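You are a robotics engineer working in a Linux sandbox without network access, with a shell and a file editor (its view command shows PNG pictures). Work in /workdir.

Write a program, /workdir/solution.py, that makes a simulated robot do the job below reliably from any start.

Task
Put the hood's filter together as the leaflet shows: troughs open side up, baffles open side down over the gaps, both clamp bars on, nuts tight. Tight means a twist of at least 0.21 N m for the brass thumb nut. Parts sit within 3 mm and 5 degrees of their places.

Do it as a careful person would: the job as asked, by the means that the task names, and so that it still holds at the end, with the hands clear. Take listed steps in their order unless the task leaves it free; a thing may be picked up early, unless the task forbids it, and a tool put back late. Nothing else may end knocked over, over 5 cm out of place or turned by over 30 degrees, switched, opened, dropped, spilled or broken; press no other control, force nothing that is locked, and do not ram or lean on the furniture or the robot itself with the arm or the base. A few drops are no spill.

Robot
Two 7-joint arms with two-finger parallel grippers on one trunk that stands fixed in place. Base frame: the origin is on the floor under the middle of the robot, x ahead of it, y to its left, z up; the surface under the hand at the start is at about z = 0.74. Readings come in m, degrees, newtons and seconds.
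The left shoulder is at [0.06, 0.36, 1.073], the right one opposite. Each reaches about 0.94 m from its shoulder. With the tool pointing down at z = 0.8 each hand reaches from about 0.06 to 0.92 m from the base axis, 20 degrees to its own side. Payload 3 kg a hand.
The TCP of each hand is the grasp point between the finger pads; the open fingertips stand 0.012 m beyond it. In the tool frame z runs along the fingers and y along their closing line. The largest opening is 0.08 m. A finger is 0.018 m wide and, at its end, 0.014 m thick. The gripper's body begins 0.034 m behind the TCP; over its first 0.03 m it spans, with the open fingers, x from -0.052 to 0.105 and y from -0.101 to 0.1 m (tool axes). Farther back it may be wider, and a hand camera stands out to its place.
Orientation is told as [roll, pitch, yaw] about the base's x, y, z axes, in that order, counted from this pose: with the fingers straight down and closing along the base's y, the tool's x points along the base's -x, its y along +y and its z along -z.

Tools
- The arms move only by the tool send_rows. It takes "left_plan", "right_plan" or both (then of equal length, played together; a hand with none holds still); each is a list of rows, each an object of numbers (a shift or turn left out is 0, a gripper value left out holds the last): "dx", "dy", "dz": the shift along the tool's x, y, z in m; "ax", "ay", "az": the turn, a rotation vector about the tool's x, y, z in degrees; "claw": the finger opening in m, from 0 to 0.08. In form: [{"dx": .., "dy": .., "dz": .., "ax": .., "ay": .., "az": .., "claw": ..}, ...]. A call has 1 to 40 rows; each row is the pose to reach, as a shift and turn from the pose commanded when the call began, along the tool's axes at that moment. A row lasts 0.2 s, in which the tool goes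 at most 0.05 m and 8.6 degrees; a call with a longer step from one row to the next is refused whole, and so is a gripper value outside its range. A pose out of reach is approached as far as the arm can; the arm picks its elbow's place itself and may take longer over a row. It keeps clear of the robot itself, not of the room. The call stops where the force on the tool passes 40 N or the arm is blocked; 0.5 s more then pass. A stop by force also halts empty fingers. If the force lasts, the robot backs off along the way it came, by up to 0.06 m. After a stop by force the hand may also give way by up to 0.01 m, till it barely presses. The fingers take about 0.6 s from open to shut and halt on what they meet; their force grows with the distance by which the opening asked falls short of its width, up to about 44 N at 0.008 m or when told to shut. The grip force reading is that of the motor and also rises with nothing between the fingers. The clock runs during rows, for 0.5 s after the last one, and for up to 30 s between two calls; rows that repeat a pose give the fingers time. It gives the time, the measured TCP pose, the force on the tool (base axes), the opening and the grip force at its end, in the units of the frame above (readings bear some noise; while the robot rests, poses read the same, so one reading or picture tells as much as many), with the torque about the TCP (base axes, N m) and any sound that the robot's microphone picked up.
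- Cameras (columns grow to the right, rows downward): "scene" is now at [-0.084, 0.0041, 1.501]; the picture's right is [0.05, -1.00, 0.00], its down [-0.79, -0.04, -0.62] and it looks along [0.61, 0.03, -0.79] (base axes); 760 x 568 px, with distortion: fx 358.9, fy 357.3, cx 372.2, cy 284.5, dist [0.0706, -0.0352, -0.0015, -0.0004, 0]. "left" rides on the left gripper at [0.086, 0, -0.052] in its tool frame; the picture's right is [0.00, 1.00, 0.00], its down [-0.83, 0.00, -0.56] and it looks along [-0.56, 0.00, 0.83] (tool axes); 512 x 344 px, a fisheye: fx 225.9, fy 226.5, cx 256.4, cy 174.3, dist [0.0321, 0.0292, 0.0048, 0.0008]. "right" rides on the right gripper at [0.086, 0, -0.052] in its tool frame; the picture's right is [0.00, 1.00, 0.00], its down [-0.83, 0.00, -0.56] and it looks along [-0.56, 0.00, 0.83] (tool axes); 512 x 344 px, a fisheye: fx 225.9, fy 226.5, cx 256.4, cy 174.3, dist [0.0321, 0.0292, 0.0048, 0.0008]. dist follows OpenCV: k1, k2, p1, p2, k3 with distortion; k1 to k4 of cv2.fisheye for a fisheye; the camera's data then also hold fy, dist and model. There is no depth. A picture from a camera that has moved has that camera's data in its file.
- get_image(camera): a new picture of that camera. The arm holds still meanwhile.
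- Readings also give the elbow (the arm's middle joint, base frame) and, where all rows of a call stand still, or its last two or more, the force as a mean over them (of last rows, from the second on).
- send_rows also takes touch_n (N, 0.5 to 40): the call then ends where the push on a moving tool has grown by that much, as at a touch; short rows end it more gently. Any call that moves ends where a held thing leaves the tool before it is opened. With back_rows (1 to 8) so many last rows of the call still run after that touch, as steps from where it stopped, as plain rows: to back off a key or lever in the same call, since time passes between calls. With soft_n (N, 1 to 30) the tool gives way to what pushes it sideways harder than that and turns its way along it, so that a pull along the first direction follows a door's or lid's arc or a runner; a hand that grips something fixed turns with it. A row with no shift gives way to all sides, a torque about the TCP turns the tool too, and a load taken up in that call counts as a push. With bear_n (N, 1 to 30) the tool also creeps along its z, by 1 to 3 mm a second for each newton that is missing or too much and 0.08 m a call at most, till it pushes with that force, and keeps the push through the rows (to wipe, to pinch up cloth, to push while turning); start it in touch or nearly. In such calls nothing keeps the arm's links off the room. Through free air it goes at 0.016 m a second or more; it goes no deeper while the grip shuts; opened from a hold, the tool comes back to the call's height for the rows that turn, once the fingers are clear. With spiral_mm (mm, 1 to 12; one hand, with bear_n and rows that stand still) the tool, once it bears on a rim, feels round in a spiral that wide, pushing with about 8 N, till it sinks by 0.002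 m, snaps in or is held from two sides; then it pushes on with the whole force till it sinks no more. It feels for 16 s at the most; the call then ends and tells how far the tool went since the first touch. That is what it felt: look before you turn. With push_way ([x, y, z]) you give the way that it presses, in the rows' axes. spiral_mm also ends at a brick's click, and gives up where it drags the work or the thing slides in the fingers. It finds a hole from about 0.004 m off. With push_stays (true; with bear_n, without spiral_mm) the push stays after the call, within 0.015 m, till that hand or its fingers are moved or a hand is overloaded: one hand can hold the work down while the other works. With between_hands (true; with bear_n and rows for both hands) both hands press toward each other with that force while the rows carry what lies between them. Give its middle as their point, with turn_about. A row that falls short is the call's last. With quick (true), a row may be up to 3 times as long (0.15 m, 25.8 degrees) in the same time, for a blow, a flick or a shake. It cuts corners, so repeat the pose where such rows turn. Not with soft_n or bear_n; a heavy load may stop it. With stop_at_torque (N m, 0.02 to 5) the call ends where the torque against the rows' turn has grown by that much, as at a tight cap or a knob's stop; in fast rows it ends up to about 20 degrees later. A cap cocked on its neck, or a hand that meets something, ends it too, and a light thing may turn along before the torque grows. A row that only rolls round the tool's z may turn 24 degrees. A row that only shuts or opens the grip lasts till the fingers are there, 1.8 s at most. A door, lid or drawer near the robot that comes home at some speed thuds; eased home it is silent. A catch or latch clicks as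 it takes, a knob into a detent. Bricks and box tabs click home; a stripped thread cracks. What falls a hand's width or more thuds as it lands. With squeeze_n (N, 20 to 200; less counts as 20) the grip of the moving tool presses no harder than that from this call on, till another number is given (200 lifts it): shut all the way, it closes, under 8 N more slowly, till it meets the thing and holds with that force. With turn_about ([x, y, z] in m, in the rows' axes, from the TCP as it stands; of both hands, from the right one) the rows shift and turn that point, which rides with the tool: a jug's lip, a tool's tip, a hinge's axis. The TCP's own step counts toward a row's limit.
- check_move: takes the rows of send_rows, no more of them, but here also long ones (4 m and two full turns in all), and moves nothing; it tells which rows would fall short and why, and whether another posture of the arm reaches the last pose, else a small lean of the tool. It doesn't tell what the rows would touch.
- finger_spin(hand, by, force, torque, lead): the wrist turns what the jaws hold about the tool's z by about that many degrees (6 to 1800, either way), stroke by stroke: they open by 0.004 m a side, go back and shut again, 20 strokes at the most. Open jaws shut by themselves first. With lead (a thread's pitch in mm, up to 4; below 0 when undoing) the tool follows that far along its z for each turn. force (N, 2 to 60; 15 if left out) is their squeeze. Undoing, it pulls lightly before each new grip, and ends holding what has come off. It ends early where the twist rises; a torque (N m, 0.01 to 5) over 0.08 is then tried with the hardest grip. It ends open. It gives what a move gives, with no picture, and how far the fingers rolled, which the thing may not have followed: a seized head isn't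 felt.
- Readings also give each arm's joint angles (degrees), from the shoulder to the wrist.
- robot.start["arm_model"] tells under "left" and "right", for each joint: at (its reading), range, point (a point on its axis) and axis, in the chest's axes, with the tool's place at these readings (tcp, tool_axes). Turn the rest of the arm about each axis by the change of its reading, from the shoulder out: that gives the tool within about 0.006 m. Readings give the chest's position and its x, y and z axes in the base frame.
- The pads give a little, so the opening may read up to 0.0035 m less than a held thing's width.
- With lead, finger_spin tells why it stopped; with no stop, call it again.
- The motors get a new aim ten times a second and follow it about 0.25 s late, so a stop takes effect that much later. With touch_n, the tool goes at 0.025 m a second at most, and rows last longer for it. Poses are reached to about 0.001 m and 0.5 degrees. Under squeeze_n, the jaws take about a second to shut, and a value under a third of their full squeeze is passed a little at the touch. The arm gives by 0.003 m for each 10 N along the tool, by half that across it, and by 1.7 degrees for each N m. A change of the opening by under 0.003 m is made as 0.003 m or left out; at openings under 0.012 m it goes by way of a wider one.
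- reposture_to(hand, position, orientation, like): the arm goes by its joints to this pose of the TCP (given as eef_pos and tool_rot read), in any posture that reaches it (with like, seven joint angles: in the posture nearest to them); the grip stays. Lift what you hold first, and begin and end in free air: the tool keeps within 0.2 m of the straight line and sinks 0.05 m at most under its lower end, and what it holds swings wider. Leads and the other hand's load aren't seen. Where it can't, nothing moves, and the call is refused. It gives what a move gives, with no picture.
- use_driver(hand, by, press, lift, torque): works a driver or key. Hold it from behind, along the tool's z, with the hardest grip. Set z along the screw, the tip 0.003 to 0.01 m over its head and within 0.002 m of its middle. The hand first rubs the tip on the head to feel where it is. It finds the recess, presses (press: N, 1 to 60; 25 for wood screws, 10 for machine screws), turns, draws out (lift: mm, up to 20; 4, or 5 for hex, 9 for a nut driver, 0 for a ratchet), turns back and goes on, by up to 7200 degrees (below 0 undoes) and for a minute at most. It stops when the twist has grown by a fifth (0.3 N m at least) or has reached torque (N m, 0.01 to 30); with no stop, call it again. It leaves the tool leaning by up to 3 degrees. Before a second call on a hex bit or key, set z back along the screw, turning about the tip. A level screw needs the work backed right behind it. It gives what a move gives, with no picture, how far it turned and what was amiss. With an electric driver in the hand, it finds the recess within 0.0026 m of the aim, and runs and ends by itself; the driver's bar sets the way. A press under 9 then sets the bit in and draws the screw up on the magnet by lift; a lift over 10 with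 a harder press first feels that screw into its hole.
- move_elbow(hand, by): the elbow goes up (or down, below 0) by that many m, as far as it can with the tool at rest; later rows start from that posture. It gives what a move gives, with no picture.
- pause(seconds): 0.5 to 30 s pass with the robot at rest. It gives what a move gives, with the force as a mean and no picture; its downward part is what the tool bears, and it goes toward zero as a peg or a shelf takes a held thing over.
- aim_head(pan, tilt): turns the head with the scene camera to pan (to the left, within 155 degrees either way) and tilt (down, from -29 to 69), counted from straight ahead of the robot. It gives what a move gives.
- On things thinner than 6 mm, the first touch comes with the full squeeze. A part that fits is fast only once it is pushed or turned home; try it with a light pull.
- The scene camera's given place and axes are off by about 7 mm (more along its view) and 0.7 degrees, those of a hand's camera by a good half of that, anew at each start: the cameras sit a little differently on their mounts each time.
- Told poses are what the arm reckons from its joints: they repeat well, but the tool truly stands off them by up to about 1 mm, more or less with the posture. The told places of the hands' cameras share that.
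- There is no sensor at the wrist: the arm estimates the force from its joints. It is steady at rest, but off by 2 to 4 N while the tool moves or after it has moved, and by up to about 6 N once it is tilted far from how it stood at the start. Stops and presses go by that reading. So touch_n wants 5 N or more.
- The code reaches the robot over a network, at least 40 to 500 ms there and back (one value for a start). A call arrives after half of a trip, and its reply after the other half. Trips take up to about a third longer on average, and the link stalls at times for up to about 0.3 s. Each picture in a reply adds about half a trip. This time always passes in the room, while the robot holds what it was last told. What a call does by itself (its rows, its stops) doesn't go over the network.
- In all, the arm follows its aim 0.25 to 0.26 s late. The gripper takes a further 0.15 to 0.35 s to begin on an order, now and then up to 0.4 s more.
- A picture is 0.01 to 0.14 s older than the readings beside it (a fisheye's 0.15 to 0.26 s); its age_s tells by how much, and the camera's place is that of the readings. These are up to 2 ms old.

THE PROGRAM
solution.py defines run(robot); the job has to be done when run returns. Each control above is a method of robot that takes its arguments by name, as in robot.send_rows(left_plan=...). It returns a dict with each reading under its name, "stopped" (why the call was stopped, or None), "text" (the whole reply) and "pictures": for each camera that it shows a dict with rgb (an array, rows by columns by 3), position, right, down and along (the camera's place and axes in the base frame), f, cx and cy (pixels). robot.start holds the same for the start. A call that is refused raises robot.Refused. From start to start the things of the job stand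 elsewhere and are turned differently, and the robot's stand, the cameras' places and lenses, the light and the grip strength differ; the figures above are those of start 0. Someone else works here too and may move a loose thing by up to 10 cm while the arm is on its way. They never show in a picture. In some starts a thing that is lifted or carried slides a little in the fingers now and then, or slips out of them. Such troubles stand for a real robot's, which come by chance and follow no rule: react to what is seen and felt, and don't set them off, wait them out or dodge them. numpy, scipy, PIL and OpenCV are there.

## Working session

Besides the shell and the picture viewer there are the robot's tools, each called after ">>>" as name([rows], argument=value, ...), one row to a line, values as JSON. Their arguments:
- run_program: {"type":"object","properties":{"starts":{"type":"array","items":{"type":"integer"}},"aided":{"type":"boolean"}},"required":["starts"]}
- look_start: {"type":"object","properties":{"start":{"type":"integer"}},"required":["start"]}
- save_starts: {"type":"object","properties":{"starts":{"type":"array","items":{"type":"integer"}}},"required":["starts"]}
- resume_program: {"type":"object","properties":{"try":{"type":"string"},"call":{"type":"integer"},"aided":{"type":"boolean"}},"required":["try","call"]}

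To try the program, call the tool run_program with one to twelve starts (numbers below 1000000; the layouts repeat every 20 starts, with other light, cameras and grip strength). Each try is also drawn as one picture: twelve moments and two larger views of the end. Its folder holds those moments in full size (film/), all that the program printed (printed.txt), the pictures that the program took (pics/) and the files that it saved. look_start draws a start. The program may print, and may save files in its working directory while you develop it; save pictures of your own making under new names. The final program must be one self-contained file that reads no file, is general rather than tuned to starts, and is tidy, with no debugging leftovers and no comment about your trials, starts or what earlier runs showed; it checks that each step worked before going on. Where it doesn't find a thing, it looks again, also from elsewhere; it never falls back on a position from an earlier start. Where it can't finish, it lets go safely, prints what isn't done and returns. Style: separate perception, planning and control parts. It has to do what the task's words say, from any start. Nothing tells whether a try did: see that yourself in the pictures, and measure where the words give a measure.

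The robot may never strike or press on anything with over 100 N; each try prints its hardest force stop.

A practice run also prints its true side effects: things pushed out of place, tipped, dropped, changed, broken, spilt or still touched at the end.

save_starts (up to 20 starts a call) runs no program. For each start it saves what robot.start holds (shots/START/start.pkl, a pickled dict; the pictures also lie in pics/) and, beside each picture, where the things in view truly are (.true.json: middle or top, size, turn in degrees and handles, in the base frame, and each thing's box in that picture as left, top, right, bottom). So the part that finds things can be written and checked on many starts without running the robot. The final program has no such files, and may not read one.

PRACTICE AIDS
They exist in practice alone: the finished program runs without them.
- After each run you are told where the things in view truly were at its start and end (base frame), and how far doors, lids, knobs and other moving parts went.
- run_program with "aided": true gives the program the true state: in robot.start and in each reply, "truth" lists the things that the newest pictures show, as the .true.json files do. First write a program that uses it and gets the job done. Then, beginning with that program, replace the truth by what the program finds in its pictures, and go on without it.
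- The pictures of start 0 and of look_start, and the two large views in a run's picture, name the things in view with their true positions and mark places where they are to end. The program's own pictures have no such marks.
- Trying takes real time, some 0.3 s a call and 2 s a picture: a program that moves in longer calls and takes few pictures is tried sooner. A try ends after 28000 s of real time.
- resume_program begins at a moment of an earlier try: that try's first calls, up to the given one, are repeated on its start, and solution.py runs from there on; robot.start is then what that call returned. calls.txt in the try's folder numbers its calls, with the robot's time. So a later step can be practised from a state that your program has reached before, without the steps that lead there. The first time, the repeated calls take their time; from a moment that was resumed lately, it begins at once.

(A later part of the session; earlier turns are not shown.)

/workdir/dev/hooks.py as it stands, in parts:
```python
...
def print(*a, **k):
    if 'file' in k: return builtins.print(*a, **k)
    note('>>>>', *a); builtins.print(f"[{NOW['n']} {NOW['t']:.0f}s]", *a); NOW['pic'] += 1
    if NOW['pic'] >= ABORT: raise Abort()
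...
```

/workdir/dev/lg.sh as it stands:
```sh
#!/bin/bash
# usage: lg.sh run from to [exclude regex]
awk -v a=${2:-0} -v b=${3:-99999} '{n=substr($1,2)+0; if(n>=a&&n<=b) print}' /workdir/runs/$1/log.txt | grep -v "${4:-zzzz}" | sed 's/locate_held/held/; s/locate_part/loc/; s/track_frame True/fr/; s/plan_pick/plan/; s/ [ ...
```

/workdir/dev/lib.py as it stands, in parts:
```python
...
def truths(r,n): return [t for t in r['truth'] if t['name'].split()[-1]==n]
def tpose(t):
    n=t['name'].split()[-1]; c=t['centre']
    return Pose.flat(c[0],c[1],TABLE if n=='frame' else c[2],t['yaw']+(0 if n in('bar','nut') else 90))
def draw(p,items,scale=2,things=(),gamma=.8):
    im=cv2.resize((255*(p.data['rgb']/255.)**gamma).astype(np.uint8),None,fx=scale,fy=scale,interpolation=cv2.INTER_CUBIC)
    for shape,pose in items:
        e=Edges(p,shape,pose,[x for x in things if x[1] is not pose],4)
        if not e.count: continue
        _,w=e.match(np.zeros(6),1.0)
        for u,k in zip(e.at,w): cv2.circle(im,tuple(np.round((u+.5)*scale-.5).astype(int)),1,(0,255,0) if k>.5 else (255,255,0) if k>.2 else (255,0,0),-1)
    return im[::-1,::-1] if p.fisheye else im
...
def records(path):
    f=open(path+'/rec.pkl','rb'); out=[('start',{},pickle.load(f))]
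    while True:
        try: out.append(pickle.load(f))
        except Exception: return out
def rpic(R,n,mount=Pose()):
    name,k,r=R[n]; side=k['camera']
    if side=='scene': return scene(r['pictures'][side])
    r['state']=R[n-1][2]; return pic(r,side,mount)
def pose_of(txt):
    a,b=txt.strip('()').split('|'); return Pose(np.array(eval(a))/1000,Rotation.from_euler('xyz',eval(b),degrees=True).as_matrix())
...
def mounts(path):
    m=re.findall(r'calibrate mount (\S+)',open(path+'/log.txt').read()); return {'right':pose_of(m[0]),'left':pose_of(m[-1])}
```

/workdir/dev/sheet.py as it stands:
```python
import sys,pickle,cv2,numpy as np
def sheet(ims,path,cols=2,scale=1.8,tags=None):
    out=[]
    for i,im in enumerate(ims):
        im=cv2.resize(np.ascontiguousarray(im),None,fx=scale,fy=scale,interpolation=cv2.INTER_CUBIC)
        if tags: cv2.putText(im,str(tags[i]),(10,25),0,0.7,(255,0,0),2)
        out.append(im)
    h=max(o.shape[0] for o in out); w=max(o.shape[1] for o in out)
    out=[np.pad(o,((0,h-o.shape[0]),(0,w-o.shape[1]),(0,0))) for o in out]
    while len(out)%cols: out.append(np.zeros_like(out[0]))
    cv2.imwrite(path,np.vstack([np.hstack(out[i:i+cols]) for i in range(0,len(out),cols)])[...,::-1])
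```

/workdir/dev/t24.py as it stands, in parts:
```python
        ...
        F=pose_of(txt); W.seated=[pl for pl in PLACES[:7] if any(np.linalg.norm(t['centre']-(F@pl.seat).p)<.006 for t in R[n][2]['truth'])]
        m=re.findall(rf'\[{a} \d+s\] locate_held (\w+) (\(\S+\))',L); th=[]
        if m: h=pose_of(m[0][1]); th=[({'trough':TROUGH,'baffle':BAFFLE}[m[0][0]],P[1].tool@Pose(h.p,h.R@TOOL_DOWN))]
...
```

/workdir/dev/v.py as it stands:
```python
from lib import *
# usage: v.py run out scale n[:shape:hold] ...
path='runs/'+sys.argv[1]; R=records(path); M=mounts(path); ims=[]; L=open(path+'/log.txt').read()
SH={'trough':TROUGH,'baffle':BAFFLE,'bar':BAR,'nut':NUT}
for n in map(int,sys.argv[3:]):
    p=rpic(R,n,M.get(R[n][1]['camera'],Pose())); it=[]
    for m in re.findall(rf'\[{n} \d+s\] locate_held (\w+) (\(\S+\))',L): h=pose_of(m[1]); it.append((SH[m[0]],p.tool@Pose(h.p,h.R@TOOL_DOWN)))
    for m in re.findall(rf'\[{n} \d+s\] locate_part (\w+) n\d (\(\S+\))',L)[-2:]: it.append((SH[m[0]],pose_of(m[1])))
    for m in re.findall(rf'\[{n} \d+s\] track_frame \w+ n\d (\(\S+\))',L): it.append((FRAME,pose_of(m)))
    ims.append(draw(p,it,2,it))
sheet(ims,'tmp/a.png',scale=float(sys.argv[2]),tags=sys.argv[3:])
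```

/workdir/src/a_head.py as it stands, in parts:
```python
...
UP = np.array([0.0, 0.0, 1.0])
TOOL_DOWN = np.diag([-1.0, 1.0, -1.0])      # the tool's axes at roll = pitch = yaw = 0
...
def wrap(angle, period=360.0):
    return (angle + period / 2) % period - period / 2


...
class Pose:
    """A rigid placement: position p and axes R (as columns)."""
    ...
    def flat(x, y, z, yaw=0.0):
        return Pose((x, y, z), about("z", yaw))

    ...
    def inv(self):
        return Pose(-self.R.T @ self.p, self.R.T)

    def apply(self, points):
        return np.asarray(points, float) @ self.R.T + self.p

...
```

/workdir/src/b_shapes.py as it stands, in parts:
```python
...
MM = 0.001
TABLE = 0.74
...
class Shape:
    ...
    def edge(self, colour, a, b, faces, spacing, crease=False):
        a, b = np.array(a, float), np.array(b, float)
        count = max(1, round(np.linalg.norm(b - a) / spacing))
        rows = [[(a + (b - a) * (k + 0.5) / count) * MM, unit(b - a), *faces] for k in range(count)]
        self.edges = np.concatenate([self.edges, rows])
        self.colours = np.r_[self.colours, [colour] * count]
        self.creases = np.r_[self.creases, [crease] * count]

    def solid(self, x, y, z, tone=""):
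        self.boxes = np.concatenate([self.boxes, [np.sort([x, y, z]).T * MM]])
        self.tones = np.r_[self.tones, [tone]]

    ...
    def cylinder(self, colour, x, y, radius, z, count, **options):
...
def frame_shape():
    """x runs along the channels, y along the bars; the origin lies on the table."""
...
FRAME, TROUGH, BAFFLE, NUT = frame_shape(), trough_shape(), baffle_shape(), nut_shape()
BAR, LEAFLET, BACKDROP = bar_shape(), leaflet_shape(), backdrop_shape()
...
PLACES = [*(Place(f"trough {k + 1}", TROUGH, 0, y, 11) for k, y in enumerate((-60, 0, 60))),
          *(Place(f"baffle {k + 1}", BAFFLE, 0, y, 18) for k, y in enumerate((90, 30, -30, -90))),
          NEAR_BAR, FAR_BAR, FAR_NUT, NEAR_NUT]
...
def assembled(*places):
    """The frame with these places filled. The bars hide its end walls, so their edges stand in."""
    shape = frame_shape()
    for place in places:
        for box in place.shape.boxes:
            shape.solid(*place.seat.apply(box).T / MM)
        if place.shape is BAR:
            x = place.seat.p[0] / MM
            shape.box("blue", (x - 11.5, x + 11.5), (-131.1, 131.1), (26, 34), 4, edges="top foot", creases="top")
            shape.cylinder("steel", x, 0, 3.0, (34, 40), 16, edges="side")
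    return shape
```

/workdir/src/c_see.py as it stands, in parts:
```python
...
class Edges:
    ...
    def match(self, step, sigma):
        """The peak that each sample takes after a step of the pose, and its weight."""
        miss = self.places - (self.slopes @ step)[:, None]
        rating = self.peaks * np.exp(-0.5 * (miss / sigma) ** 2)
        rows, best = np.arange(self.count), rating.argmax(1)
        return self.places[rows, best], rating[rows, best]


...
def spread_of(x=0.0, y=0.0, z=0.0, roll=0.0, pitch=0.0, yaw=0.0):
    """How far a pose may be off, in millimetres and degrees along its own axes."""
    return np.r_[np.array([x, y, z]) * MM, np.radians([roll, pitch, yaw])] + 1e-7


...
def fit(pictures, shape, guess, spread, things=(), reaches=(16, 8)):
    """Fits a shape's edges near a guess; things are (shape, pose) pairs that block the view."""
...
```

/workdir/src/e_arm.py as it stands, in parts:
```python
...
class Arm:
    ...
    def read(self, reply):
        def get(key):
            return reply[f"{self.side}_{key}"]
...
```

View /workdir/tmp/a.png

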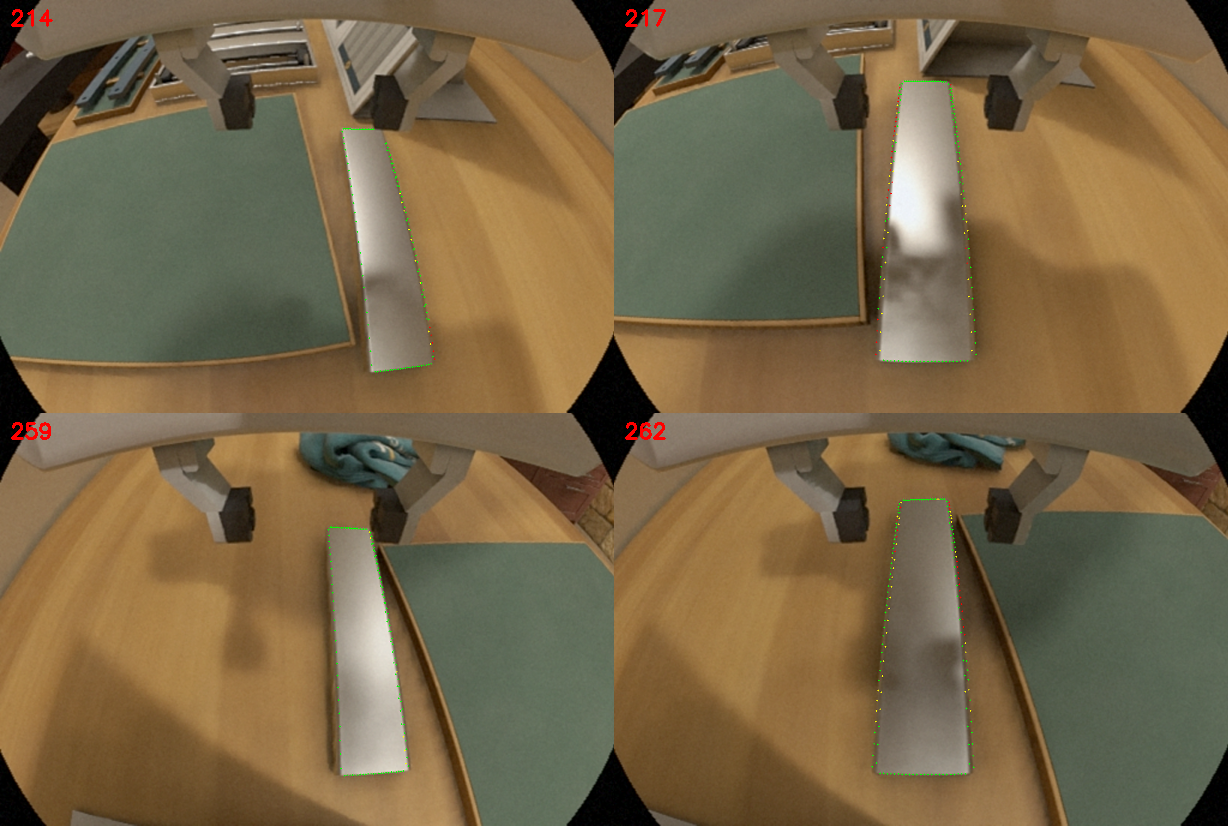

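```bash
cd /workdir && cat > dev/t32.py <<'E'
from lib import *
for d in sys.argv[1:]:
    R=records('runs/'+d); print(d)
    for n,(name,k,r) in enumerate(R):
        if name=='finger_spin':
            s=k['hand']; p=R[n-1][2]
            extra=[l for l in r['text'].split('\n') if not re.match(r'(left|right|chest|head|t:)',l)]
            print(n,k['by'],'dt %.0f'%(r['t']-p['t']),'z',p[s+'_eef_pos'][2],r[s+'_eef_pos'][2],'yaw',p[s+'_tool_rot'][2],r[s+'_tool_rot'][2],'w',r[s+'_width'],r['stopped'],extra,r[s+'_torque'])
E
python dev/t32.py 014_start16 014_start13 014_start4 013_start0 013_start16 | cut -c1-260
```

```text
014_start16
339 360 dt 20 z 0.7962 0.7959 yaw 3.1 -177.3 w 0.0414 None ['fingers rolled: 360.0', 'strokes: 3'] [-0.62, 0.13, -0.13]
351 1080 dt 65 z 0.7943 0.793 yaw 2.9 -178.0 w 0.0413 None ['fingers rolled: 1080.0', 'strokes: 7'] [-0.24, 0.01, -0.11]
363 1440 dt 69 z 0.7922 0.7928 yaw 3.2 123.0 w 0.0414 None ['fingers rolled: 1140.0', 'strokes: 7'] [-0.52, 0.08, -0.07]
375 720 dt 59 z 0.7902 0.7922 yaw 3.0 -176.5 w 0.0409 None ['fingers rolled: 720.0', 'strokes: 6'] [-0.31, -0.05, 0.07]
387 720 dt 56 z 0.7906 0.7924 yaw 3.1 -175.4 w 0.0421 None ['fingers rolled: 720.0', 'strokes: 6'] [-0.57, 0.17, -0.1]
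399 720 dt 46 z 0.7895 0.7921 yaw 2.7 -176.9 w 0.0421 None ['fingers rolled: 720.0', 'strokes: 5'] [-0.55, 0.0, -0.05]
417 360 dt 22 z 0.7905 0.7915 yaw 2.3 -177.5 w 0.0421 None ['fingers rolled: 360.0', 'strokes: 3'] [-0.17, -0.05, 0.05]
429 1080 dt 70 z 0.7905 0.7921 yaw 2.2 -177.5 w 0.0423 None ['fingers rolled: 1080.0', 'strokes: 7'] [-0.37, 0.03, -0.07]
441 1440 dt 29 z 0.7904 0.7914 yaw 0.6 -86.3 w 0.0421 the twist at the wrist rose to the torque asked for ['fingers rolled: 265.0', 'strokes: 4', 'stopped: the twist at the wrist rose to the torque asked for'] [-0.25, -0.04, -0.06]
014_start13
393 360 dt 29 z 0.7964 0.7957 yaw -8.0 -8.0 w 0.0422 None ['fingers rolled: 360.0', 'strokes: 3'] [0.12, 0.11, -0.14]
404 1080 dt 64 z 0.7961 0.7937 yaw -8.0 -88.3 w 0.0422 None ['fingers rolled: 980.0', 'strokes: 6'] [-0.09, 0.24, -0.06]
415 1440 dt 80 z 0.7927 0.7903 yaw -8.1 79.0 w 0.0411 the twist at the wrist rose to the torque asked for ['fingers rolled: 850.0', 'strokes: 8', 'stopped: the twist at the wrist rose to the torque asked for'] [0.1, 0.04, -0.06]
544 360 dt 20 z 0.7963 0.7962 yaw -6.1 173.4 w 0.0422 None ['fingers rolled: 360.0', 'strokes: 3'] [-0.01, -0.08, 0.03]
556 1080 dt 66 z 0.7955 0.7937 yaw -6.4 172.7 w 0.0414 None ['fingers rolled: 1080.0', 'strokes: 7'] [-0.03, 0.05, -0.06]
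568 1440 dt 65 z 0.793 0.7916 yaw -6.1 -123.7 w 0.0411 the twist at the wrist rose to the torque asked for ['fingers rolled: 833.0', 'strokes: 7', 'stopped: the twist at the wrist rose to the torque asked for'] [-0.15, 0.03, 0.02]
014_start4
398 360 dt 21 z 0.7967 0.7951 yaw -2.0 178.0 w 0.0413 None ['fingers rolled: 360.0', 'strokes: 3'] [0.11, 0.24, 0.09]
410 1080 dt 66 z 0.7949 0.7906 yaw -1.8 177.4 w 0.0414 None ['fingers rolled: 1080.0', 'strokes: 7'] [0.08, 0.22, 0.17]
422 1440 dt 63 z 0.7929 0.7912 yaw -2.0 -80.7 w 0.0411 the twist at the wrist rose to the torque asked for ['fingers rolled: 798.0', 'strokes: 7', 'stopped: the twist at the wrist rose to the torque asked for'] [0.01, -0.12, -0.02]
478 360 dt 21 z 0.7946 0.7938 yaw -3.2 176.6 w 0.0414 None ['fingers rolled: 360.0', 'strokes: 3'] [-0.08, 0.25, 0.04]
013_start0
013_start16
```

```bash
cd /workdir && dev/lg.sh 014_start4 455 490 'find_leaf\|take_over'; dev/lg.sh 014_start13 480 545 'find_leaf\|take_over\|fr n1\|True n1'
```

```text
[456] held nut (-1.0,.4,8.6|.2,.2,.2) err 2.0,.1,-.0 /26.0 T1,759 sup .68|.68|.66/78,.67|.67|.65/78
[460] fr n1 (626.4,-19.1,739.3|.3,-.1,-1.5) sup .69|.69|.71/372 err 3.4,1.9,-.7 /.5 T0,761
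[460] held nut (-1.1,.4,8.8|.2,.3,.2) err 1.9,.1,.3 /17.7 T1,845 sup .67|.67|.73/77,.67|.67|.72/77
[463] fr n2 (624.4,-20.6,740.7|-.1,.2,-2.0) sup .68|.67|.71/767 err 1.4,.4,.7 /.0 T0,761
[463] held nut (-1.3,.4,8.9|.2,.3,.2) err 2.2,.8,-.3 /17.3 T1,811 sup .66|.66|.68/77,.66|.66|.68/77
[467]    send_rows the left tool went since the first touch: [.0036, .0058, -.0006]
[467] lower near nut -1.0 rest (-3.6,6.5,1.0,.5,-.3,.5) w .0261 F [5.0, -.4, 5.5]
[468] grip .038 -> .0381 at (533.0,-11.2,795.8|-.3,-.5,-2.4)
[469] ==== near nut
[472] fr n1 (627.2,-17.4,740.8|.1,.2,-3.2) sup .67|.67|.69/384 err 2.2,-.4,.8 /-.2 T0,761
[475] fr n2 (627.7,-17.4,740.6|.0,.1,-3.3) sup .66|.66|.68/773 err 2.7,-.4,.6 /-.3 T0,761
[475] find_nut_on near nut True (-.3,.7,-.3,.4,1.1,.0) drop .0 sup .72|.73|.69/155 err 1.6,.7,.5 /17.7 T0,787
[478]    finger_spin fingers rolled: 360.0 / strokes: 3
[479] grip .038 -> .0384 at (533.9,-11.2,793.9|-.4,-.2,176.6)
[484] fr n1 (627.7,-16.7,740.7|.0,.1,-3.3) sup .65|.65|.67/381 err 2.7,.3,.7 /-.3 T0,761
[487] fr n2 (626.7,-12.5,741.4|-.1,.4,-3.5) sup .64|.63|.66/768 err 1.7,4.5,1.4 /-.5 T0,761
[487] find_nut_on near nut False (-.0,-4.2,-1.8,1.9,1.5,.0) drop .8 sup .73|.70|.69/155 err .8,.0,1.3 /17.5 T0,786
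[487] >>>> Trying again: the near nut is not on its stud.
[480] grip .0 -> .0263 at (436.0,339.1,767.7|.2,.0,-30.3)
[482] held nut (-.6,-.1,8.2|.3,.1,-.3) err 1.5,-1.2,.5 /-2.0 T0,759 sup .67|.67|.65/79,.67|.67|.66/79
[486] held nut (-.6,-.1,8.3|.3,.5,-.3) err 1.2,-.0,.7 /-1.7 T0,846 sup .72|.72|.74/79,.72|.72|.74/79
[489] fr n2 (498.2,35.3,740.3|-.0,-.0,-7.9) sup .60|.58|.62/766 err 1.2,-3.7,.3 /.1 T0,761
[489] held nut (-.6,-.1,8.3|.3,.7,-.3) err 1.1,-.9,.3 /-1.7 T1,811 sup .67|.67|.69/79,.67|.67|.69/79
[492] held nut (-.5,-.1,8.2|.3,.9,-.3) err .9,-.8,-.4 /-2.2 T1,847 sup .70|.70|.72/79,.71|.71|.72/79
[495] fr n2 (497.5,37.7,741.1|-.1,.1,-8.1) sup .59|.56|.62/768 err .5,-1.3,1.1 /-.1 T0,761
[495] held nut (-.4,-.1,8.2|.3,.9,-.3) err .7,-.3,.4 /-1.7 T1,811 sup .69|.69|.70/79,.69|.69|.69/79
[499]    send_rows the left tool went since the first touch: [-.0033, -.0004, -.0012]
[499] lower near nut -1.9 rest (3.1,-.9,1.9,.1,-.3,-1.3) w .0263 F [.8, -4.2, 8.1]
[500] grip .038 -> .0381 at (400.9,50.6,794.6|.0,-1.1,-7.1)
[501] ==== near nut
[507] fr n2 (494.3,34.8,740.3|.0,-.0,-8.1) sup .60|.59|.61/792 err 1.3,-3.2,.3 /-.1 T0,761
[507] find_nut_on near nut False (-1.4,2.6,.9,1.2,1.4,-.0) drop .0 sup .73|.71|.68/154 err .2,-.2,1.2 /-1.1 T0,787
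[507] >>>> Trying again: the near nut is not on its stud.
[507] ==== near nut
[510] survey nut1.00(.40,.05) shift [7. 5. 0.]
[510] plan left nut (400.2,50.8,796.7|.0,.0,-30.0) cost 0 lean None to (401.2,48.0,795.8|.0,-.0,-8.1)
[513] loc nut n1 (400.5,50.4,786.8|1.6,1.2,-8.0) sup .79|.79|.81/73 err .5,-.6,-.2 /-1.1 T0,787
[513] plan left nut (400.5,50.4,795.3|.0,.0,-30.0) cost 0 lean None to (401.2,48.0,795.8|.0,-.0,-8.1)
[516] loc nut n2 (400.3,50.5,787.5|.4,1.4,-8.0) sup .74|.70|.74/148 err .3,-.5,.5 /-1.0 T0,787
[516] plan left nut (400.3,50.5,796.0|.0,.0,-30.0) cost 0 lean None to (401.2,48.0,795.8|.0,-.0,-8.1)
[520] grip .0 -> .027 at (399.8,50.7,796.0|.0,.3,-30.0)
[522] held nut (-1.7,-.1,8.3|-.1,-.2,-.0) err 1.2,-1.2,.7 /-23.0 T0,787 sup .65|.65|.67/79,.65|.65|.67/79
[526] held nut (-2.5,-.1,8.9|-.1,.6,-.0) err 2.4,-.9,-.2 /-24.2 T3,847 sup .67|.67|.64/79,.69|.69|.69/79
[529] fr n2 (490.5,36.3,740.2|-.5,-.0,-8.5) sup .62|.58|.64/768 err 1.5,-2.7,.2 /-.5 T0,761
[529] held nut (-2.6,-.1,9.0|-.0,1.0,-.0) err 2.3,-1.1,-.0 /-24.3 T1,810 sup .63|.63|.58/79,.64|.64|.60/79
[533]    send_rows the left tool went since the first touch: [-.0002, .0031, -.0014]
[533] lower near nut -1.4 rest (.7,3.2,1.4,-.3,-.2,4.1) w .0263 F [-.8, 2.9, 9.5]
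[534] grip .038 -> .0381 at (394.7,54.4,794.6|-.2,-1.1,-12.6)
[535] ==== near nut
[541] fr n2 (489.0,43.6,741.0|.0,.2,-6.2) sup .61|.61|.63/798 err 1.0,-1.4,1.0 /-.2 T0,761
[541] find_nut_on near nut True (-.9,.5,.1,-.5,2.1,.0) drop .0 sup .72|.72|.68/156 err -.1,-.7,1.4 /-29.2 T0,787
[544]    finger_spin fingers rolled: 360.0 / strokes: 3
[545] grip .038 -> .0385 at (394.7,54.1,796.2|.0,.2,173.4)
```

```bash
cd /workdir && grep -h ">>>>" runs/014_start13/log.txt runs/014_start3/log.txt; dev/lg.sh 014_start3 186 194 'locate_part trough'; dev/lg.sh 014_start3 286 330 'find_leaf\|take_over'
```

```text
[144 226s] >>>> Trying again: the baffle slipped out of the fingers.
[164 258s] >>>> Trying again: the baffle is not in good reach of the right hand.
[172 278s] >>>> Trying again: the baffle is not in good reach of the left hand.
[432 809s] >>>> Trying again: the nut is not where it was seen.
[507 931s] >>>> Trying again: the near nut is not on its stud.
[577 1187s] >>>> The filter is assembled.
[150 232s] >>>> Trying again: the baffle is not in good reach of the left hand.
[193 292s] >>>> Trying again: the fingers did not shut on the baffle as planned.
[298 426s] >>>> Trying again: the bar slipped out of the fingers.
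[304 431s] >>>> Trying again: the bar is not where it was seen.
[330 492s] >>>> Trying again: no bar is in sight and in reach.
[356 554s] >>>> Trying again: no bar is in sight and in reach.
[186] loc baffle n2 (689.9,-256.4,760.0|.0,.0,-79.9) sup .68|.61|.92/308 err -.1,-.4,.0 /.1 T0,760
[186] plan right baffle (692.2,-269.2,767.5|.0,.0,100.1) cost 0 lean None to (639.0,56.9,764.6|.5,-.1,3.0)
[190] grip .0 -> .0418 at (691.6,-268.8,766.5|.2,-.1,100.1)
[192] held baffle NONE sup .52|.52|.00/112,.53|.53|.17/113
[193] grip .05 -> .0497 at (691.6,-268.8,766.5|.2,-.1,100.1)
[193] >>>> Trying again: the fingers did not shut on the baffle as planned.
[194] ==== baffle 3
[194] plan right baffle (437.5,-305.5,766.5|.0,.0,90.0) cost 0 lean None to (639.0,56.9,764.6|.5,-.1,3.0)
[286] loc bar n1 (482.0,68.3,767.3|-.8,-.3,86.9) sup .62|.62|.32/148 err -1.0,-9.7,3.3 /-.1 T0,764
[286] plan left bar (481.9,68.3,776.3|.8,.3,-93.1) cost 0 lean None to (744.8,91.6,778.9|-.0,-.1,-87.4)
[289] loc bar n2 (482.2,79.2,764.0|.0,.0,86.8) sup .73|.66|.85/302 err -.8,1.2,.0 /-.2 T0,764
[289] plan left bar (482.2,79.2,773.0|.0,.0,-93.2) cost 0 lean None to (744.8,91.6,778.9|-.0,-.1,-87.4)
[293] grip .0 -> .023 at (482.2,79.9,772.8|-.3,.1,-93.3)
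[295] held bar (-1.4,-.2,8.0|-.3,-.0,-.1) err -1.1,.5,.8 /-.2 T0,764 sup .53|.53|.70/106,.53|.53|.71/106
[297]    send_rows stopped in row 5 (left hand): the held thing left the tool; the commanded pose is now the measured one
[297] move fell short (-11.4,-54.3,1.2,-.1,.1,1.4) {'claw': None} q [20.0, 34.0, 2.0, 107.0, -2.0, 39.0, -66.0]
[298] >>>> Trying again: the bar slipped out of the fingers.
[298] ==== far bar
[298] plan left bar (653.7,124.7,775.0|.0,.0,-88.7) cost 0 lean None to (744.8,91.6,778.9|-.0,-.1,-87.4)
[301] loc bar n1 (652.5,132.1,764.0|.0,.0,-88.2) sup .06|.06|.19/142 err 63.5,26.1,-6.0 /2.8 T0,770
[304] loc bar n1 (652.5,124.2,756.0|.0,.0,-89.1) sup .09|.09|.24/77 err 63.5,18.2,-14.0 /1.9 T0,770
[304] >>>> Trying again: the bar is not where it was seen.
[304] ==== far bar
[307] survey nut0.89(.38,.36) shift [-15.  -0.   0.]
[309] survey nut0.89(.38,.36) shift [-15.  -8.   0.]
[311] survey nut0.89(.38,.36) shift [-10.   2.   0.]
[314] survey nut0.89(.38,.36) nut0.83(.39,.27) shift [-10.   2.   0.]
[317] survey nut0.89(.38,.36) nut0.83(.39,.27) shift [-10.   2.   0.]
[320] survey nut0.89(.38,.36) nut0.83(.39,.27) shift [-10.   2.   0.]
[324] survey nut0.89(.38,.36) nut0.83(.39,.27) shift [-10.   2.   0.]
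[327] survey nut0.89(.38,.36) nut0.83(.39,.27) shift [-10.   2.   0.]
[330] survey nut0.89(.38,.36) nut0.83(.39,.27) shift [-10.   2.   0.]
[330] plan NONE
[330] >>>> Trying again: no bar is in sight and in reach.
[330] ==== far bar
```

```bash
cd /workdir && cat > dev/v2.py <<'E'
from lib import *
# usage: v2.py scale run:n:places_count ...
ims=[]
for a in sys.argv[2:]:
    run,n,k=a.split(':'); n=int(n); path='runs/'+run; R=records(path); M=mounts(path); L=open(path+'/log.txt').read()
    p=rpic(R,n,M.get(R[n][1]['camera'],Pose())); it=[]
    for m in re.findall(rf'\[{n} \d+s\] track_frame \w+ n\d (\(\S+\))',L): it.append((assembled(*PLACES[:int(k)]),pose_of(m)))
    ims.append(draw(p,it,2,it))
sheet(ims,'tmp/a.png',scale=float(sys.argv[1]),tags=sys.argv[2:])
E
python dev/v2.py 0.85 014_start13:486:10 014_start13:489:10 014_start4:484:11 014_start4:487:11
```

```text
(no output)
```

View /workdir/tmp/a.png

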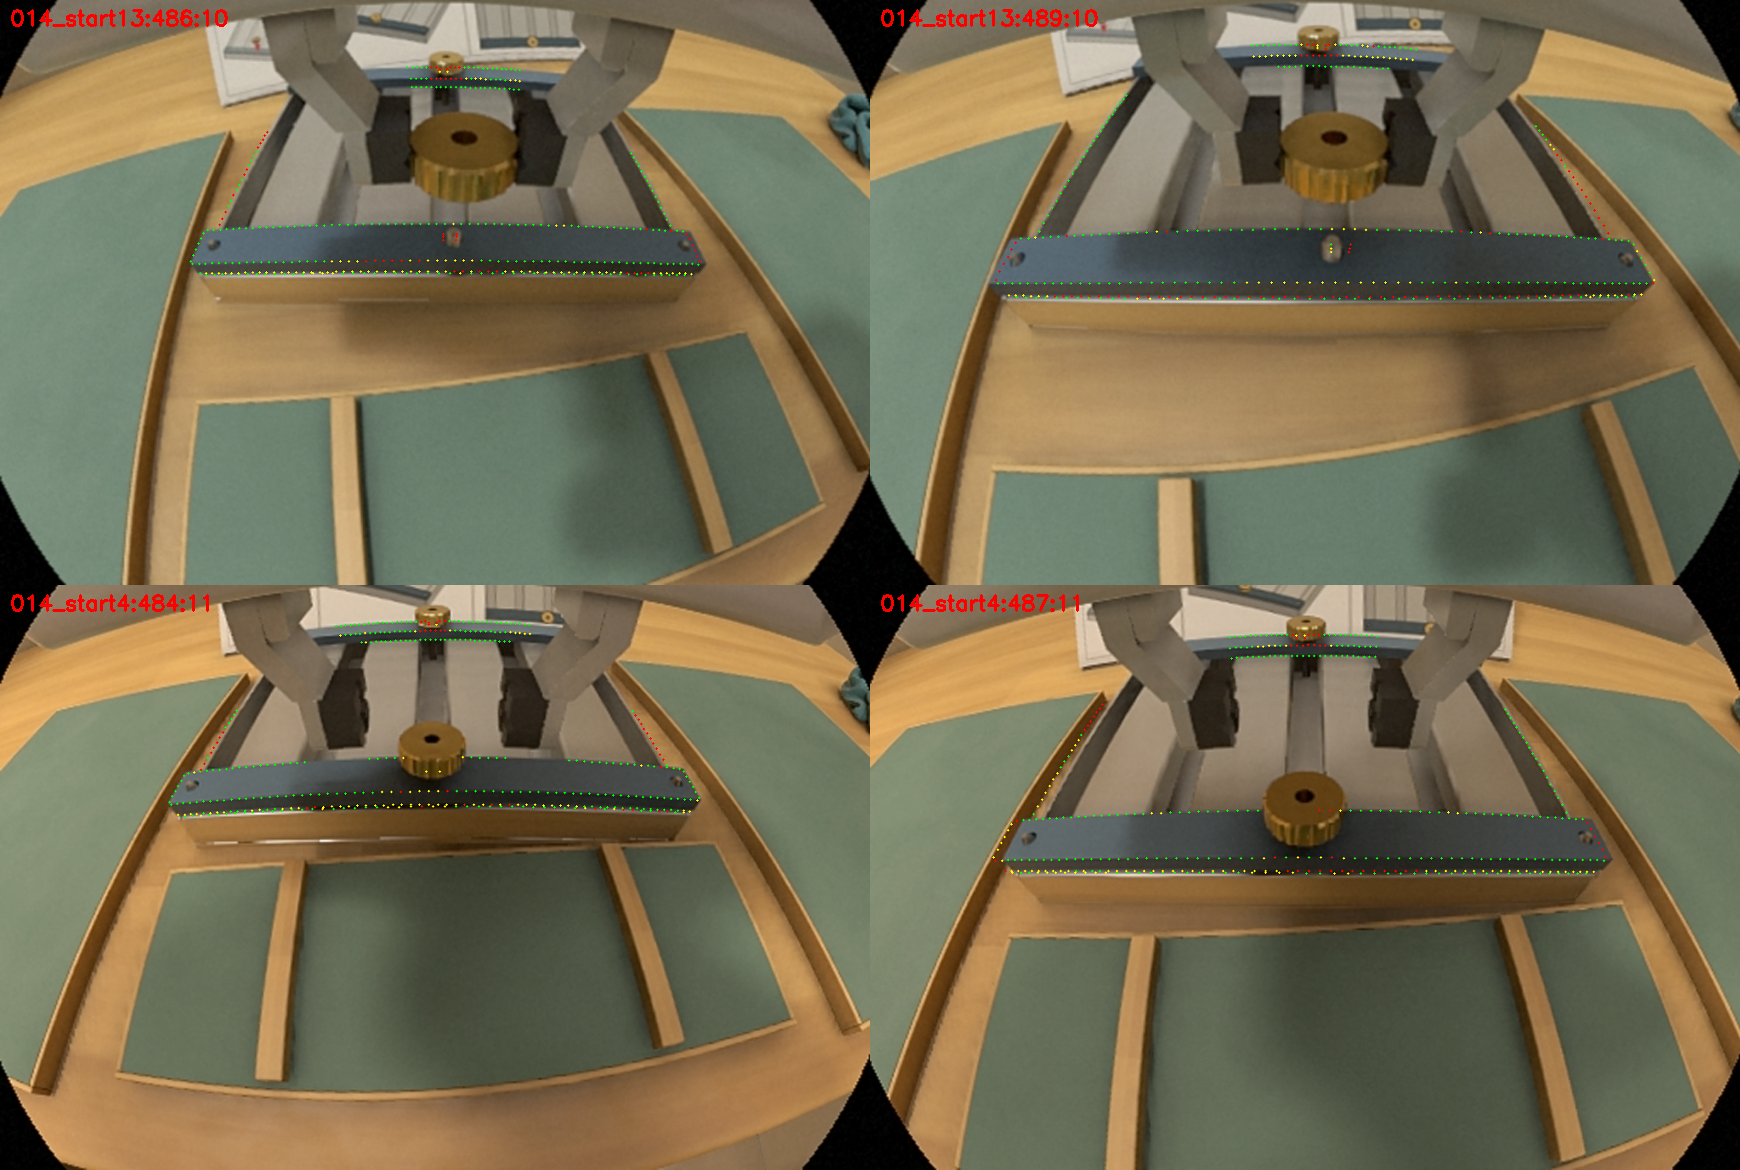

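```bash
cd /workdir && cat > dev/cases.py <<'E'
from lib import *
SH={'trough':TROUGH,'baffle':BAFFLE,'bar':BAR,'nut':NUT}
def frame_cases(run,least=0):
    path='runs/'+run; R=records(path); M=mounts(path); L=open(path+'/log.txt').read().split('\n')
    names=[p.name for p in PLACES]; k=0; hold=None; prev=None; last=None; on=False
    for l in L:
        m=re.match(r'\[(\d+) \d+s\] (.*)',l)
        if not m: continue
        n,t=int(m[1]),m[2]
        if t.startswith('===='):
            k2=names.index(t[5:]); on=on and k2==k; k=k2
        h=re.match(r'locate_held (\w+) (\(\S+\))',t)
        if h: q=pose_of(h[2]); hold=(SH[h[1]],Pose(q.p,q.R@TOOL_DOWN))
        if t.startswith('lower'): hold=None; on='nut' in t
        c=re.match(r'calibrate .* frame (\(\S+\))',t)
        if c: last=pose_of(c[1])
        f=re.match(r'track_frame (\w+) n(\d) (\(\S+\))',t)
        if f:
            if k>=least:
                side=R[n][1]['camera']; ps=[rpic(R,x,M[side]) for x in ([prev,n] if f[2]=='2' else [n])]
                tr=truths(R[n][2],'frame')
                if tr:
                    tp=tpose(tr[0]); tp=Pose.flat(*tp.p,wrap(tp.yaw,180))
                    yield dict(run=run,n=n,k=k+on,place=PLACES[k],pics=ps,guess=last,things=[(hold[0],ps[-1].tool@hold[1])] if hold else [],truth=tp,all=R[n][2]['truth'],got=pose_of(f[3]))
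            prev=n; last=pose_of(f[3])
E
cat > dev/t33.py <<'E'
from cases import *
def variant(places,mode):
    shape=frame_shape()
    bars=[p for p in places if p.shape is BAR]
    side=(np.abs(shape.edges[:,0,1])>0.13)
    if 'nowall' in mode and len(bars)==2:
        shape.edges,shape.colours,shape.creases=shape.edges[~side],shape.colours[~side],shape.creases[~side]
    if 'inner' in mode:
        for end in(-1,1): shape.edge("steel",(-103,128*end,25.6),(103,128*end,25.6),((0,end,0),UP),5,crease=True)
    for place in places:
        for box in place.shape.boxes: shape.solid(*place.seat.apply(box).T/MM)
        if place.shape is BAR:
            x=place.seat.p[0]/MM
            shape.box("blue",(x-11.5,x+11.5),(-131.1,131.1),(26,34),4,edges="top foot",creases="top")
            if 'dense' in mode:
                for end in(-1,1): shape.edge("blue",(x-10,131.1*end,34),(x+10,131.1*end,34),((0,end,0),UP),0.8,crease=True)
            if 'stud' in mode: shape.cylinder("steel",x,0,3.0,(34,41),32,edges="side top")
            else: shape.cylinder("steel",x,0,3.0,(34,40),16,edges="side")
    return shape
modes=sys.argv[1].split(','); res={m:[] for m in modes}; cache={}
for run in sys.argv[2:]:
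    for c in frame_cases(run,8):
        if len(c['pics'])<2: continue
        row=[]
        for m in modes:
            key=(m,c['k']); cache[key]=cache.get(key) or variant(PLACES[:c['k']],m)
            g=c['guess']; f=fit(c['pics'],cache[key],Pose.flat(*g.p[:2],TABLE,g.yaw),spread_of(4,4,.8,.25,.25,1.2),c['things'])
            e=c['truth'].inv().apply(f.pose.p)*1000; res[m].append([c['k'],*e,f.support]); row.append('%5.1f %5.1f %4.1f'%tuple(e))
        print(run[4:],c['n'],c['k'],' | '.join(row))
for m in modes:
    a=np.array(res[m]); print(m,'rms',np.sqrt((a[:,1:4]**2).mean(0)).round(2),'max',np.abs(a[:,1:4]).max(0).round(1),'sup',a[:,4].min().round(2))
E
time python dev/t33.py base,dense,dense+nowall,dense+inner,dense+nowall+stud 014_start13 014_start4 014_start16 014_start0
```

```text
start13 346 8  -0.5  -0.8  0.3 |  -0.4  -0.8  0.4 |  -0.4  -0.8  0.4 |  -0.6  -0.9  0.1 |  -0.5  -0.8  0.4
start13 378 9   0.8  -0.3  0.1 |   0.7  -0.4  0.1 |   0.6  -0.8  0.4 |   0.6  -0.7  0.5 |   0.6  -0.7  0.4
start13 390 10   0.5   0.5 -0.1 |   0.4   0.6 -0.1 |   0.1   0.8  0.7 |   0.5   0.6 -0.1 |   0.1   0.8  0.7
start13 401 10   0.7  -0.4 -0.2 |   0.5  -0.3 -0.2 |   0.2  -0.3  0.5 |   0.6  -0.3 -0.2 |   0.2  -0.3  0.5
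start13 412 10   0.7  -0.4 -0.3 |   0.5  -0.4 -0.2 |   0.2  -0.3  0.6 |   0.6  -0.3 -0.3 |   0.2  -0.3  0.6
start13 423 10   1.3  -0.3 -0.2 |   1.1  -0.3 -0.1 |   0.8  -0.4  0.6 |   1.1  -0.3 -0.2 |   0.8  -0.3  0.6
start13 489 10   0.7  -0.9  1.0 |   0.7  -0.8  1.0 |   0.7  -0.8  1.1 |   0.8  -0.9  0.8 |   0.7  -0.8  1.1
start13 495 10   1.7  -3.6  0.5 |   0.8  -1.0  1.2 |   0.7  -1.0  1.2 |   0.9  -1.1  1.0 |   0.7  -1.0  1.2
start13 507 11   0.9  -0.6  1.0 |   0.8  -0.7  1.1 |   0.8  -0.7  1.1 |   0.8  -0.7  1.0 |   0.8  -0.7  1.1
start13 529 11   2.0  -3.0  0.2 |   0.9  -0.9  1.0 |   0.8  -0.9  1.1 |   1.0  -0.9  0.9 |   0.8  -0.9  1.1
start13 541 11   1.2  -1.1  1.0 |   1.3  -1.1  0.9 |   1.3  -1.1  0.9 |   1.4  -1.2  0.8 |   1.3  -1.2  0.9
start13 553 11   1.2  -1.5  1.0 |   1.2  -1.6  1.0 |   1.2  -1.6  1.0 |   1.3  -1.6  0.9 |   1.2  -1.6  1.0
start13 565 11   1.2  -0.7  1.1 |   1.2  -0.8  1.2 |   1.2  -0.8  1.2 |   1.3  -0.9  1.1 |   1.2  -0.8  1.2
start13 576 11   1.5  -1.0  0.9 |   1.5  -1.0  1.0 |   1.5  -1.1  1.0 |   1.6  -1.1  0.9 |   1.5  -1.1  1.0
start4 323 8   0.2   0.2  0.7 |   0.2   0.3  0.7 |   0.2   0.3  0.7 |   0.2   0.3  0.8 |   0.2   0.3  0.7
start4 350 8  -0.4   0.1  0.3 |  -0.5   0.0  0.3 |  -0.5   0.0  0.3 |  -0.4  -0.0  0.5 |  -0.6   0.0  0.2
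start4 382 9   0.4   0.4  0.5 |   1.0   0.2  0.8 |   1.2   0.1  1.0 |   1.0   0.2  0.7 |   1.2   0.1  0.9
start4 395 10   1.3   0.8 -0.1 |   1.2   0.7 -0.1 |   0.6  -1.2  0.9 |   1.2   0.8  0.0 |   0.6  -1.2  0.9
start4 407 10   1.5   0.7 -0.3 |   1.4   0.7 -0.2 |   1.3   0.2 -0.1 |   1.4   0.7 -0.2 |   1.3   0.2 -0.1
start4 419 10   2.4   0.3 -0.2 |   2.3   0.3 -0.2 |   2.2  -0.3 -0.0 |   2.3   0.3 -0.2 |   1.7   1.1  0.8
start4 430 10   1.7   1.0 -0.2 |   1.6   1.0 -0.1 |   0.6   0.4  1.5 |   1.3   1.6  0.1 |   1.1   1.7  0.7
start4 463 10   1.5   0.8  0.8 |   1.4   0.6  0.8 |   1.4   0.5  0.9 |   1.6   0.6  0.6 |   1.4   0.6  0.9
start4 475 11   2.7  -0.0  0.7 |   2.5  -0.1  0.8 |   2.5  -0.1  0.9 |   2.7  -0.1  0.7 |   2.5  -0.1  0.9
start4 487 11   2.3  -0.1  1.0 |   2.4  -0.1  0.9 |   2.4  -0.1  0.9 |   2.5  -0.1  0.8 |   2.4  -0.1  0.9
start16 264 8   0.8  -0.2  0.6 |   0.8   0.1  0.6 |   0.8   0.1  0.6 |   0.8   0.1  0.6 |   0.8   0.1  0.6
start16 293 8   0.4  -0.7  0.7 |   0.4  -0.6  0.8 |   0.4  -0.6  0.8 |   0.6  -0.6  1.0 |   0.1  -0.6  0.6
start16 324 9   1.8   0.1 -0.4 |   1.1   0.0  0.2 |   0.7   0.2  1.2 |   1.1  -0.0  0.2 |   0.7   0.2  1.2
start16 336 10   1.4   0.5 -0.2 |   1.1   0.6 -0.1 |   0.8   0.6  0.7 |   1.2   0.6 -0.1 |   0.8   0.6  0.7
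start16 348 10   1.1   1.1 -0.2 |   1.0   1.0 -0.2 |   0.7   0.7  0.6 |   1.0   1.1 -0.2 |   0.7   0.7  0.6
start16 360 10   1.1   1.2 -0.2 |   1.0   1.1 -0.2 |   0.8   0.6  0.6 |   1.1   1.1 -0.2 |   0.8   0.6  0.6
start16 372 10   0.6   1.3 -0.3 |   0.5   1.2 -0.3 |   0.1   0.5  0.5 |   0.5   1.2 -0.3 |   0.1   0.5  0.5
start16 384 10   0.5   1.6 -0.5 |   0.4   1.5 -0.4 |   0.0   0.7  0.3 |   0.4   1.6 -0.4 |   0.0   0.7  0.3
start16 396 10   1.5   1.1 -0.5 |   1.2   1.1 -0.3 |   0.7  -0.3  0.7 |   1.2   1.1 -0.3 |   0.7  -0.2  0.7
start16 408 10   1.4   0.9 -0.6 |   1.2   1.0 -0.5 |   0.7  -0.9  0.5 |   1.2   1.0 -0.4 |   0.7  -0.9  0.6
start16 414 10   1.1   0.9 -0.5 |   0.8   1.3 -0.3 |   0.2   0.2  1.0 |   0.8   1.2 -0.3 |   0.2   0.2  1.0
start16 426 10   0.9   1.1 -0.5 |   0.7   1.2 -0.4 |   0.3  -0.6  0.5 |   0.7   1.2 -0.4 |   0.3  -0.6  0.5
start16 438 10   1.1   1.3 -0.3 |   0.9   1.3 -0.2 |   0.4   0.4  0.9 |   0.9   1.1 -0.1 |   0.4   0.4  0.9
start16 449 10   1.4   0.6 -0.4 |   1.1   0.7 -0.2 |   0.7  -1.2  0.7 |   1.2   0.7 -0.2 |   0.7  -1.2  0.7
start0 292 8  -1.0  -0.3  0.3 |  -1.5  -0.3  0.0 |  -1.5  -0.3  0.0 |  -1.5  -0.4 -0.0 |  -1.3  -0.3  0.1
base rms [1.3  1.09 0.58] max [2.7 3.6 1.1] sup 0.59
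dense rms [1.15 0.83 0.61] max [2.5 1.6 1.2] sup 0.59
dense+nowall rms [1.01 0.68 0.81] max [2.5 1.6 1.5] sup 0.59
dense+inner rms [1.19 0.88 0.57] max [2.7 1.6 1.1] sup 0.56
dense+nowall+stud rms [0.99 0.75 0.78] max [2.5 1.7 1.2] sup 0.59
real	1m4.643s
user	1m31.268s
sys	0m1.854s
```

```bash
cd /workdir && cat > dev/t34.py <<'E'
from lib import *
for d in sorted(glob.glob('runs/01[0-9]*')):
    try: R=records(d)
    except Exception: continue
    for n,(name,k,r) in enumerate(R):
        if r!='refused' and 'left the tool' in str(r.get('stopped')):
            s='left' if 'left_plan' in k else 'right'
            g=max(i for i in range(n) if R[i][0]=='send_rows' and R[i][1].get(s+'_plan')==[{'claw':0.0}])
            print(d,n,'since grip',[(R[i][0][:4],R[i][2].get('t'),np.round(R[i][2].get(s+'_eef_pos',[]),3).tolist()) for i in range(g,n+1) if R[i][0]!='get_image'],r['stopped'][:30])
E
python dev/t34.py; python dev/v.py 014_start3 0.6 186 192 301 304; dev/lg.sh 014_start13 143 180 'grip\|locate_part trough' 
```

```text
runs/013_start13 101 since grip [('send', 184.0, [0.455, 0.333, 0.766]), ('paus', 185.1, [0.455, 0.333, 0.766]), ('send', 186.6, [0.455, 0.333, 0.826])] stopped in row 3 (left hand): 
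runs/013_start3 42 since grip [('send', 72.8, [0.529, 0.37, 0.767]), ('paus', 73.9, [0.529, 0.37, 0.767]), ('send', 75.4, [0.529, 0.37, 0.827])] stopped in row 3 (left hand): 
runs/013_start3 300 since grip [('send', 502.8, [0.698, -0.286, 0.765]), ('paus', 503.9, [0.698, -0.286, 0.765]), ('send', 506.1, [0.699, -0.286, 0.822]), ('send', 507.6, [0.667, -0.149, 0.823])] stopped in row 4 (right hand):
runs/014_start13 143 since grip [('send', 215.2, [0.381, -0.286, 0.766]), ('paus', 216.3, [0.381, -0.286, 0.766]), ('send', 217.8, [0.381, -0.287, 0.827]), ('repo', 219.7, [0.382, -0.287, 0.828]), ('repo', 221.2, [0.381, -0.287, 0.827]), ('repo', 222.8, [0.381, -0.287, 0.828]), ('send', 224.3, [0.414, -0.132, 0.826])] stopped in row 5 (right hand):
runs/014_start3 297 since grip [('send', 420.2, [0.482, 0.08, 0.773]), ('paus', 421.3, [0.482, 0.08, 0.773]), ('send', 422.8, [0.482, 0.08, 0.832]), ('send', 424.4, [0.654, 0.126, 0.838])] stopped in row 5 (left hand): 
[143]    send_rows stopped in row 5 (right hand): the held thing left the tool; the commanded pose is now the measured one
[143] move fell short (23.2,-267.4,-.7,.3,-.2,-62.9) {'claw': None} q [-16.0, 14.0, 43.0, 151.0, -29.0, 21.0, -2.0]
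[144] >>>> Trying again: the baffle slipped out of the fingers.
[144] ==== baffle 1
[144] plan right baffle (413.9,-131.6,773.5|.0,.0,55.8) cost 0 lean None to (494.8,127.8,765.7|.1,.0,-7.0)
[148] loc baffle n1 (440.9,-95.2,750.4|6.5,-1.0,70.5) sup .45|.45|.35/135 err 37.9,82.8,-15.6 /.6 T19,766
[148] plan right baffle (437.4,-107.9,758.5|6.5,-1.0,70.5) cost 0 lean None to (494.8,127.7,766.6|.1,.0,-7.0)
[151] loc baffle n2 (428.6,-109.1,764.3|14.0,.8,70.0) sup .40|.37|.26/288 err 25.6,68.9,-1.7 /-.1 T19,766
[151] loc baffle n1 (427.5,-119.0,770.5|-5.0,2.5,70.6) sup .50|.50|.90/110 err 24.5,59.0,4.5 /.7 T19,766
[151] plan right baffle (422.7,-130.7,778.6|-5.0,2.5,70.6) cost 0 lean None to (494.8,127.8,765.7|.1,.0,-7.0)
[154] loc baffle n2 (427.5,-120.4,771.4|-6.6,2.6,70.5) sup .33|.23|.59/285 err 24.5,57.6,5.4 /.6 T19,766
[154] loc baffle n1 (436.1,-97.3,748.0|.0,.0,70.3) sup .40|.40|.41/173 err 33.1,80.7,-18.0 /.3 T19,766
[154] loc baffle n2 (418.4,-148.8,748.1|-9.5,-.4,70.3) sup .53|.60|.97/218 err 15.4,29.2,-17.9 /.2 T19,766
[154] plan right baffle (420.9,-135.9,760.3|9.5,.4,-109.7) cost 0 lean None to (494.8,127.7,770.5|.1,.0,-7.0)
[161] loc baffle n2 (417.5,-149.7,748.0|.0,.0,70.2) sup .48|.39|.33/310 err 14.5,28.3,-18.0 /.2 T19,766
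[161] loc baffle n1 (413.8,-149.4,762.4|11.4,.9,69.9) sup .45|.45|.12/137 err 10.8,28.6,-3.6 /-.2 T19,766
[161] loc baffle n2 (403.0,-177.0,766.9|16.3,.1,70.1) sup .63|.65|.49/231 err .0,1.0,.9 /.1 T19,766
[161] plan right baffle (416.9,-144.8,774.1|-16.3,-.1,-109.9) cost 6 lean None to (472.9,130.4,765.7|.1,.0,-7.0)
[164] loc baffle n2 (402.8,-177.4,766.5|16.6,.3,70.1) sup .63|.61|.55/316 err -.2,.6,.5 /.0 T19,766
[164] plan left baffle (416.8,-145.2,773.5|-16.6,-.3,-109.9) cost 6 lean None to (472.9,130.4,765.7|.1,.0,-7.0)
[164] >>>> Trying again: the baffle is not in good reach of the right hand.
[164] ==== baffle 1
[164] plan left baffle (416.8,-145.2,773.5|-16.6,-.3,-109.9) cost 6 lean None to (472.9,130.4,765.7|.1,.0,-7.0)
[168]    send_rows right hand out of reach, approached as far as the arm can: row 2 (row 2: joint 7 at its end (1 is at the shoulder); short by .01 m and 6.0 degrees)
[168] move fell short (-10.0,329.4,119.1,3.5,18.1,158.0) {'claw': None} q [109.0, 75.0, -90.0, 149.0, 88.0, 88.0, 119.0]
[170]    send_rows left hand out of reach, approached as far as the arm can: row 16 (row 16: joint 1 at its end (1 is at the shoulder); short by .039 m and 6.0 degrees)
[170] move fell short (73.9,-37.2,-3.5,-1.9,-3.5,-11.6) {'claw': .05} q [164.0, -86.0, -92.0, 100.0, -72.0, 90.0, -15.0]
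[172] loc baffle n1 (401.9,-181.3,763.6|16.9,1.5,69.9) sup .72|.72|.62/178 err -1.1,-3.3,-2.4 /-.3 T19,766
[172] plan right baffle (416.0,-149.0,769.9|-16.9,-1.5,-110.1) cost 6 lean None to (542.4,121.9,765.7|-.1,-.0,173.0)
[172] >>>> Trying again: the baffle is not in good reach of the left hand.
[172] ==== baffle 1
[172] plan right baffle (416.0,-149.0,769.9|-16.9,-1.5,-110.1) cost 6 lean None to (542.4,121.9,765.7|-.1,-.0,173.0)
[177] loc baffle n1 (399.6,-179.0,761.8|19.1,2.3,71.7) sup .73|.73|.75/129 err -3.4,-1.0,-4.2 /1.3 T19,766
[177] plan right baffle (413.0,-146.3,767.4|-19.1,-2.3,-108.3) cost 6 lean None to (472.9,130.4,765.7|.1,.0,-7.0)
[180] loc baffle n2 (402.6,-178.6,765.7|17.3,.4,70.5) sup .64|.61|.62/316 err -.4,-.6,-.3 /.4 T19,766
[180] plan right baffle (416.4,-146.3,772.6|-17.3,-.4,-109.5) cost 6 lean None to (472.9,130.4,765.7|.1,.0,-7.0)
```

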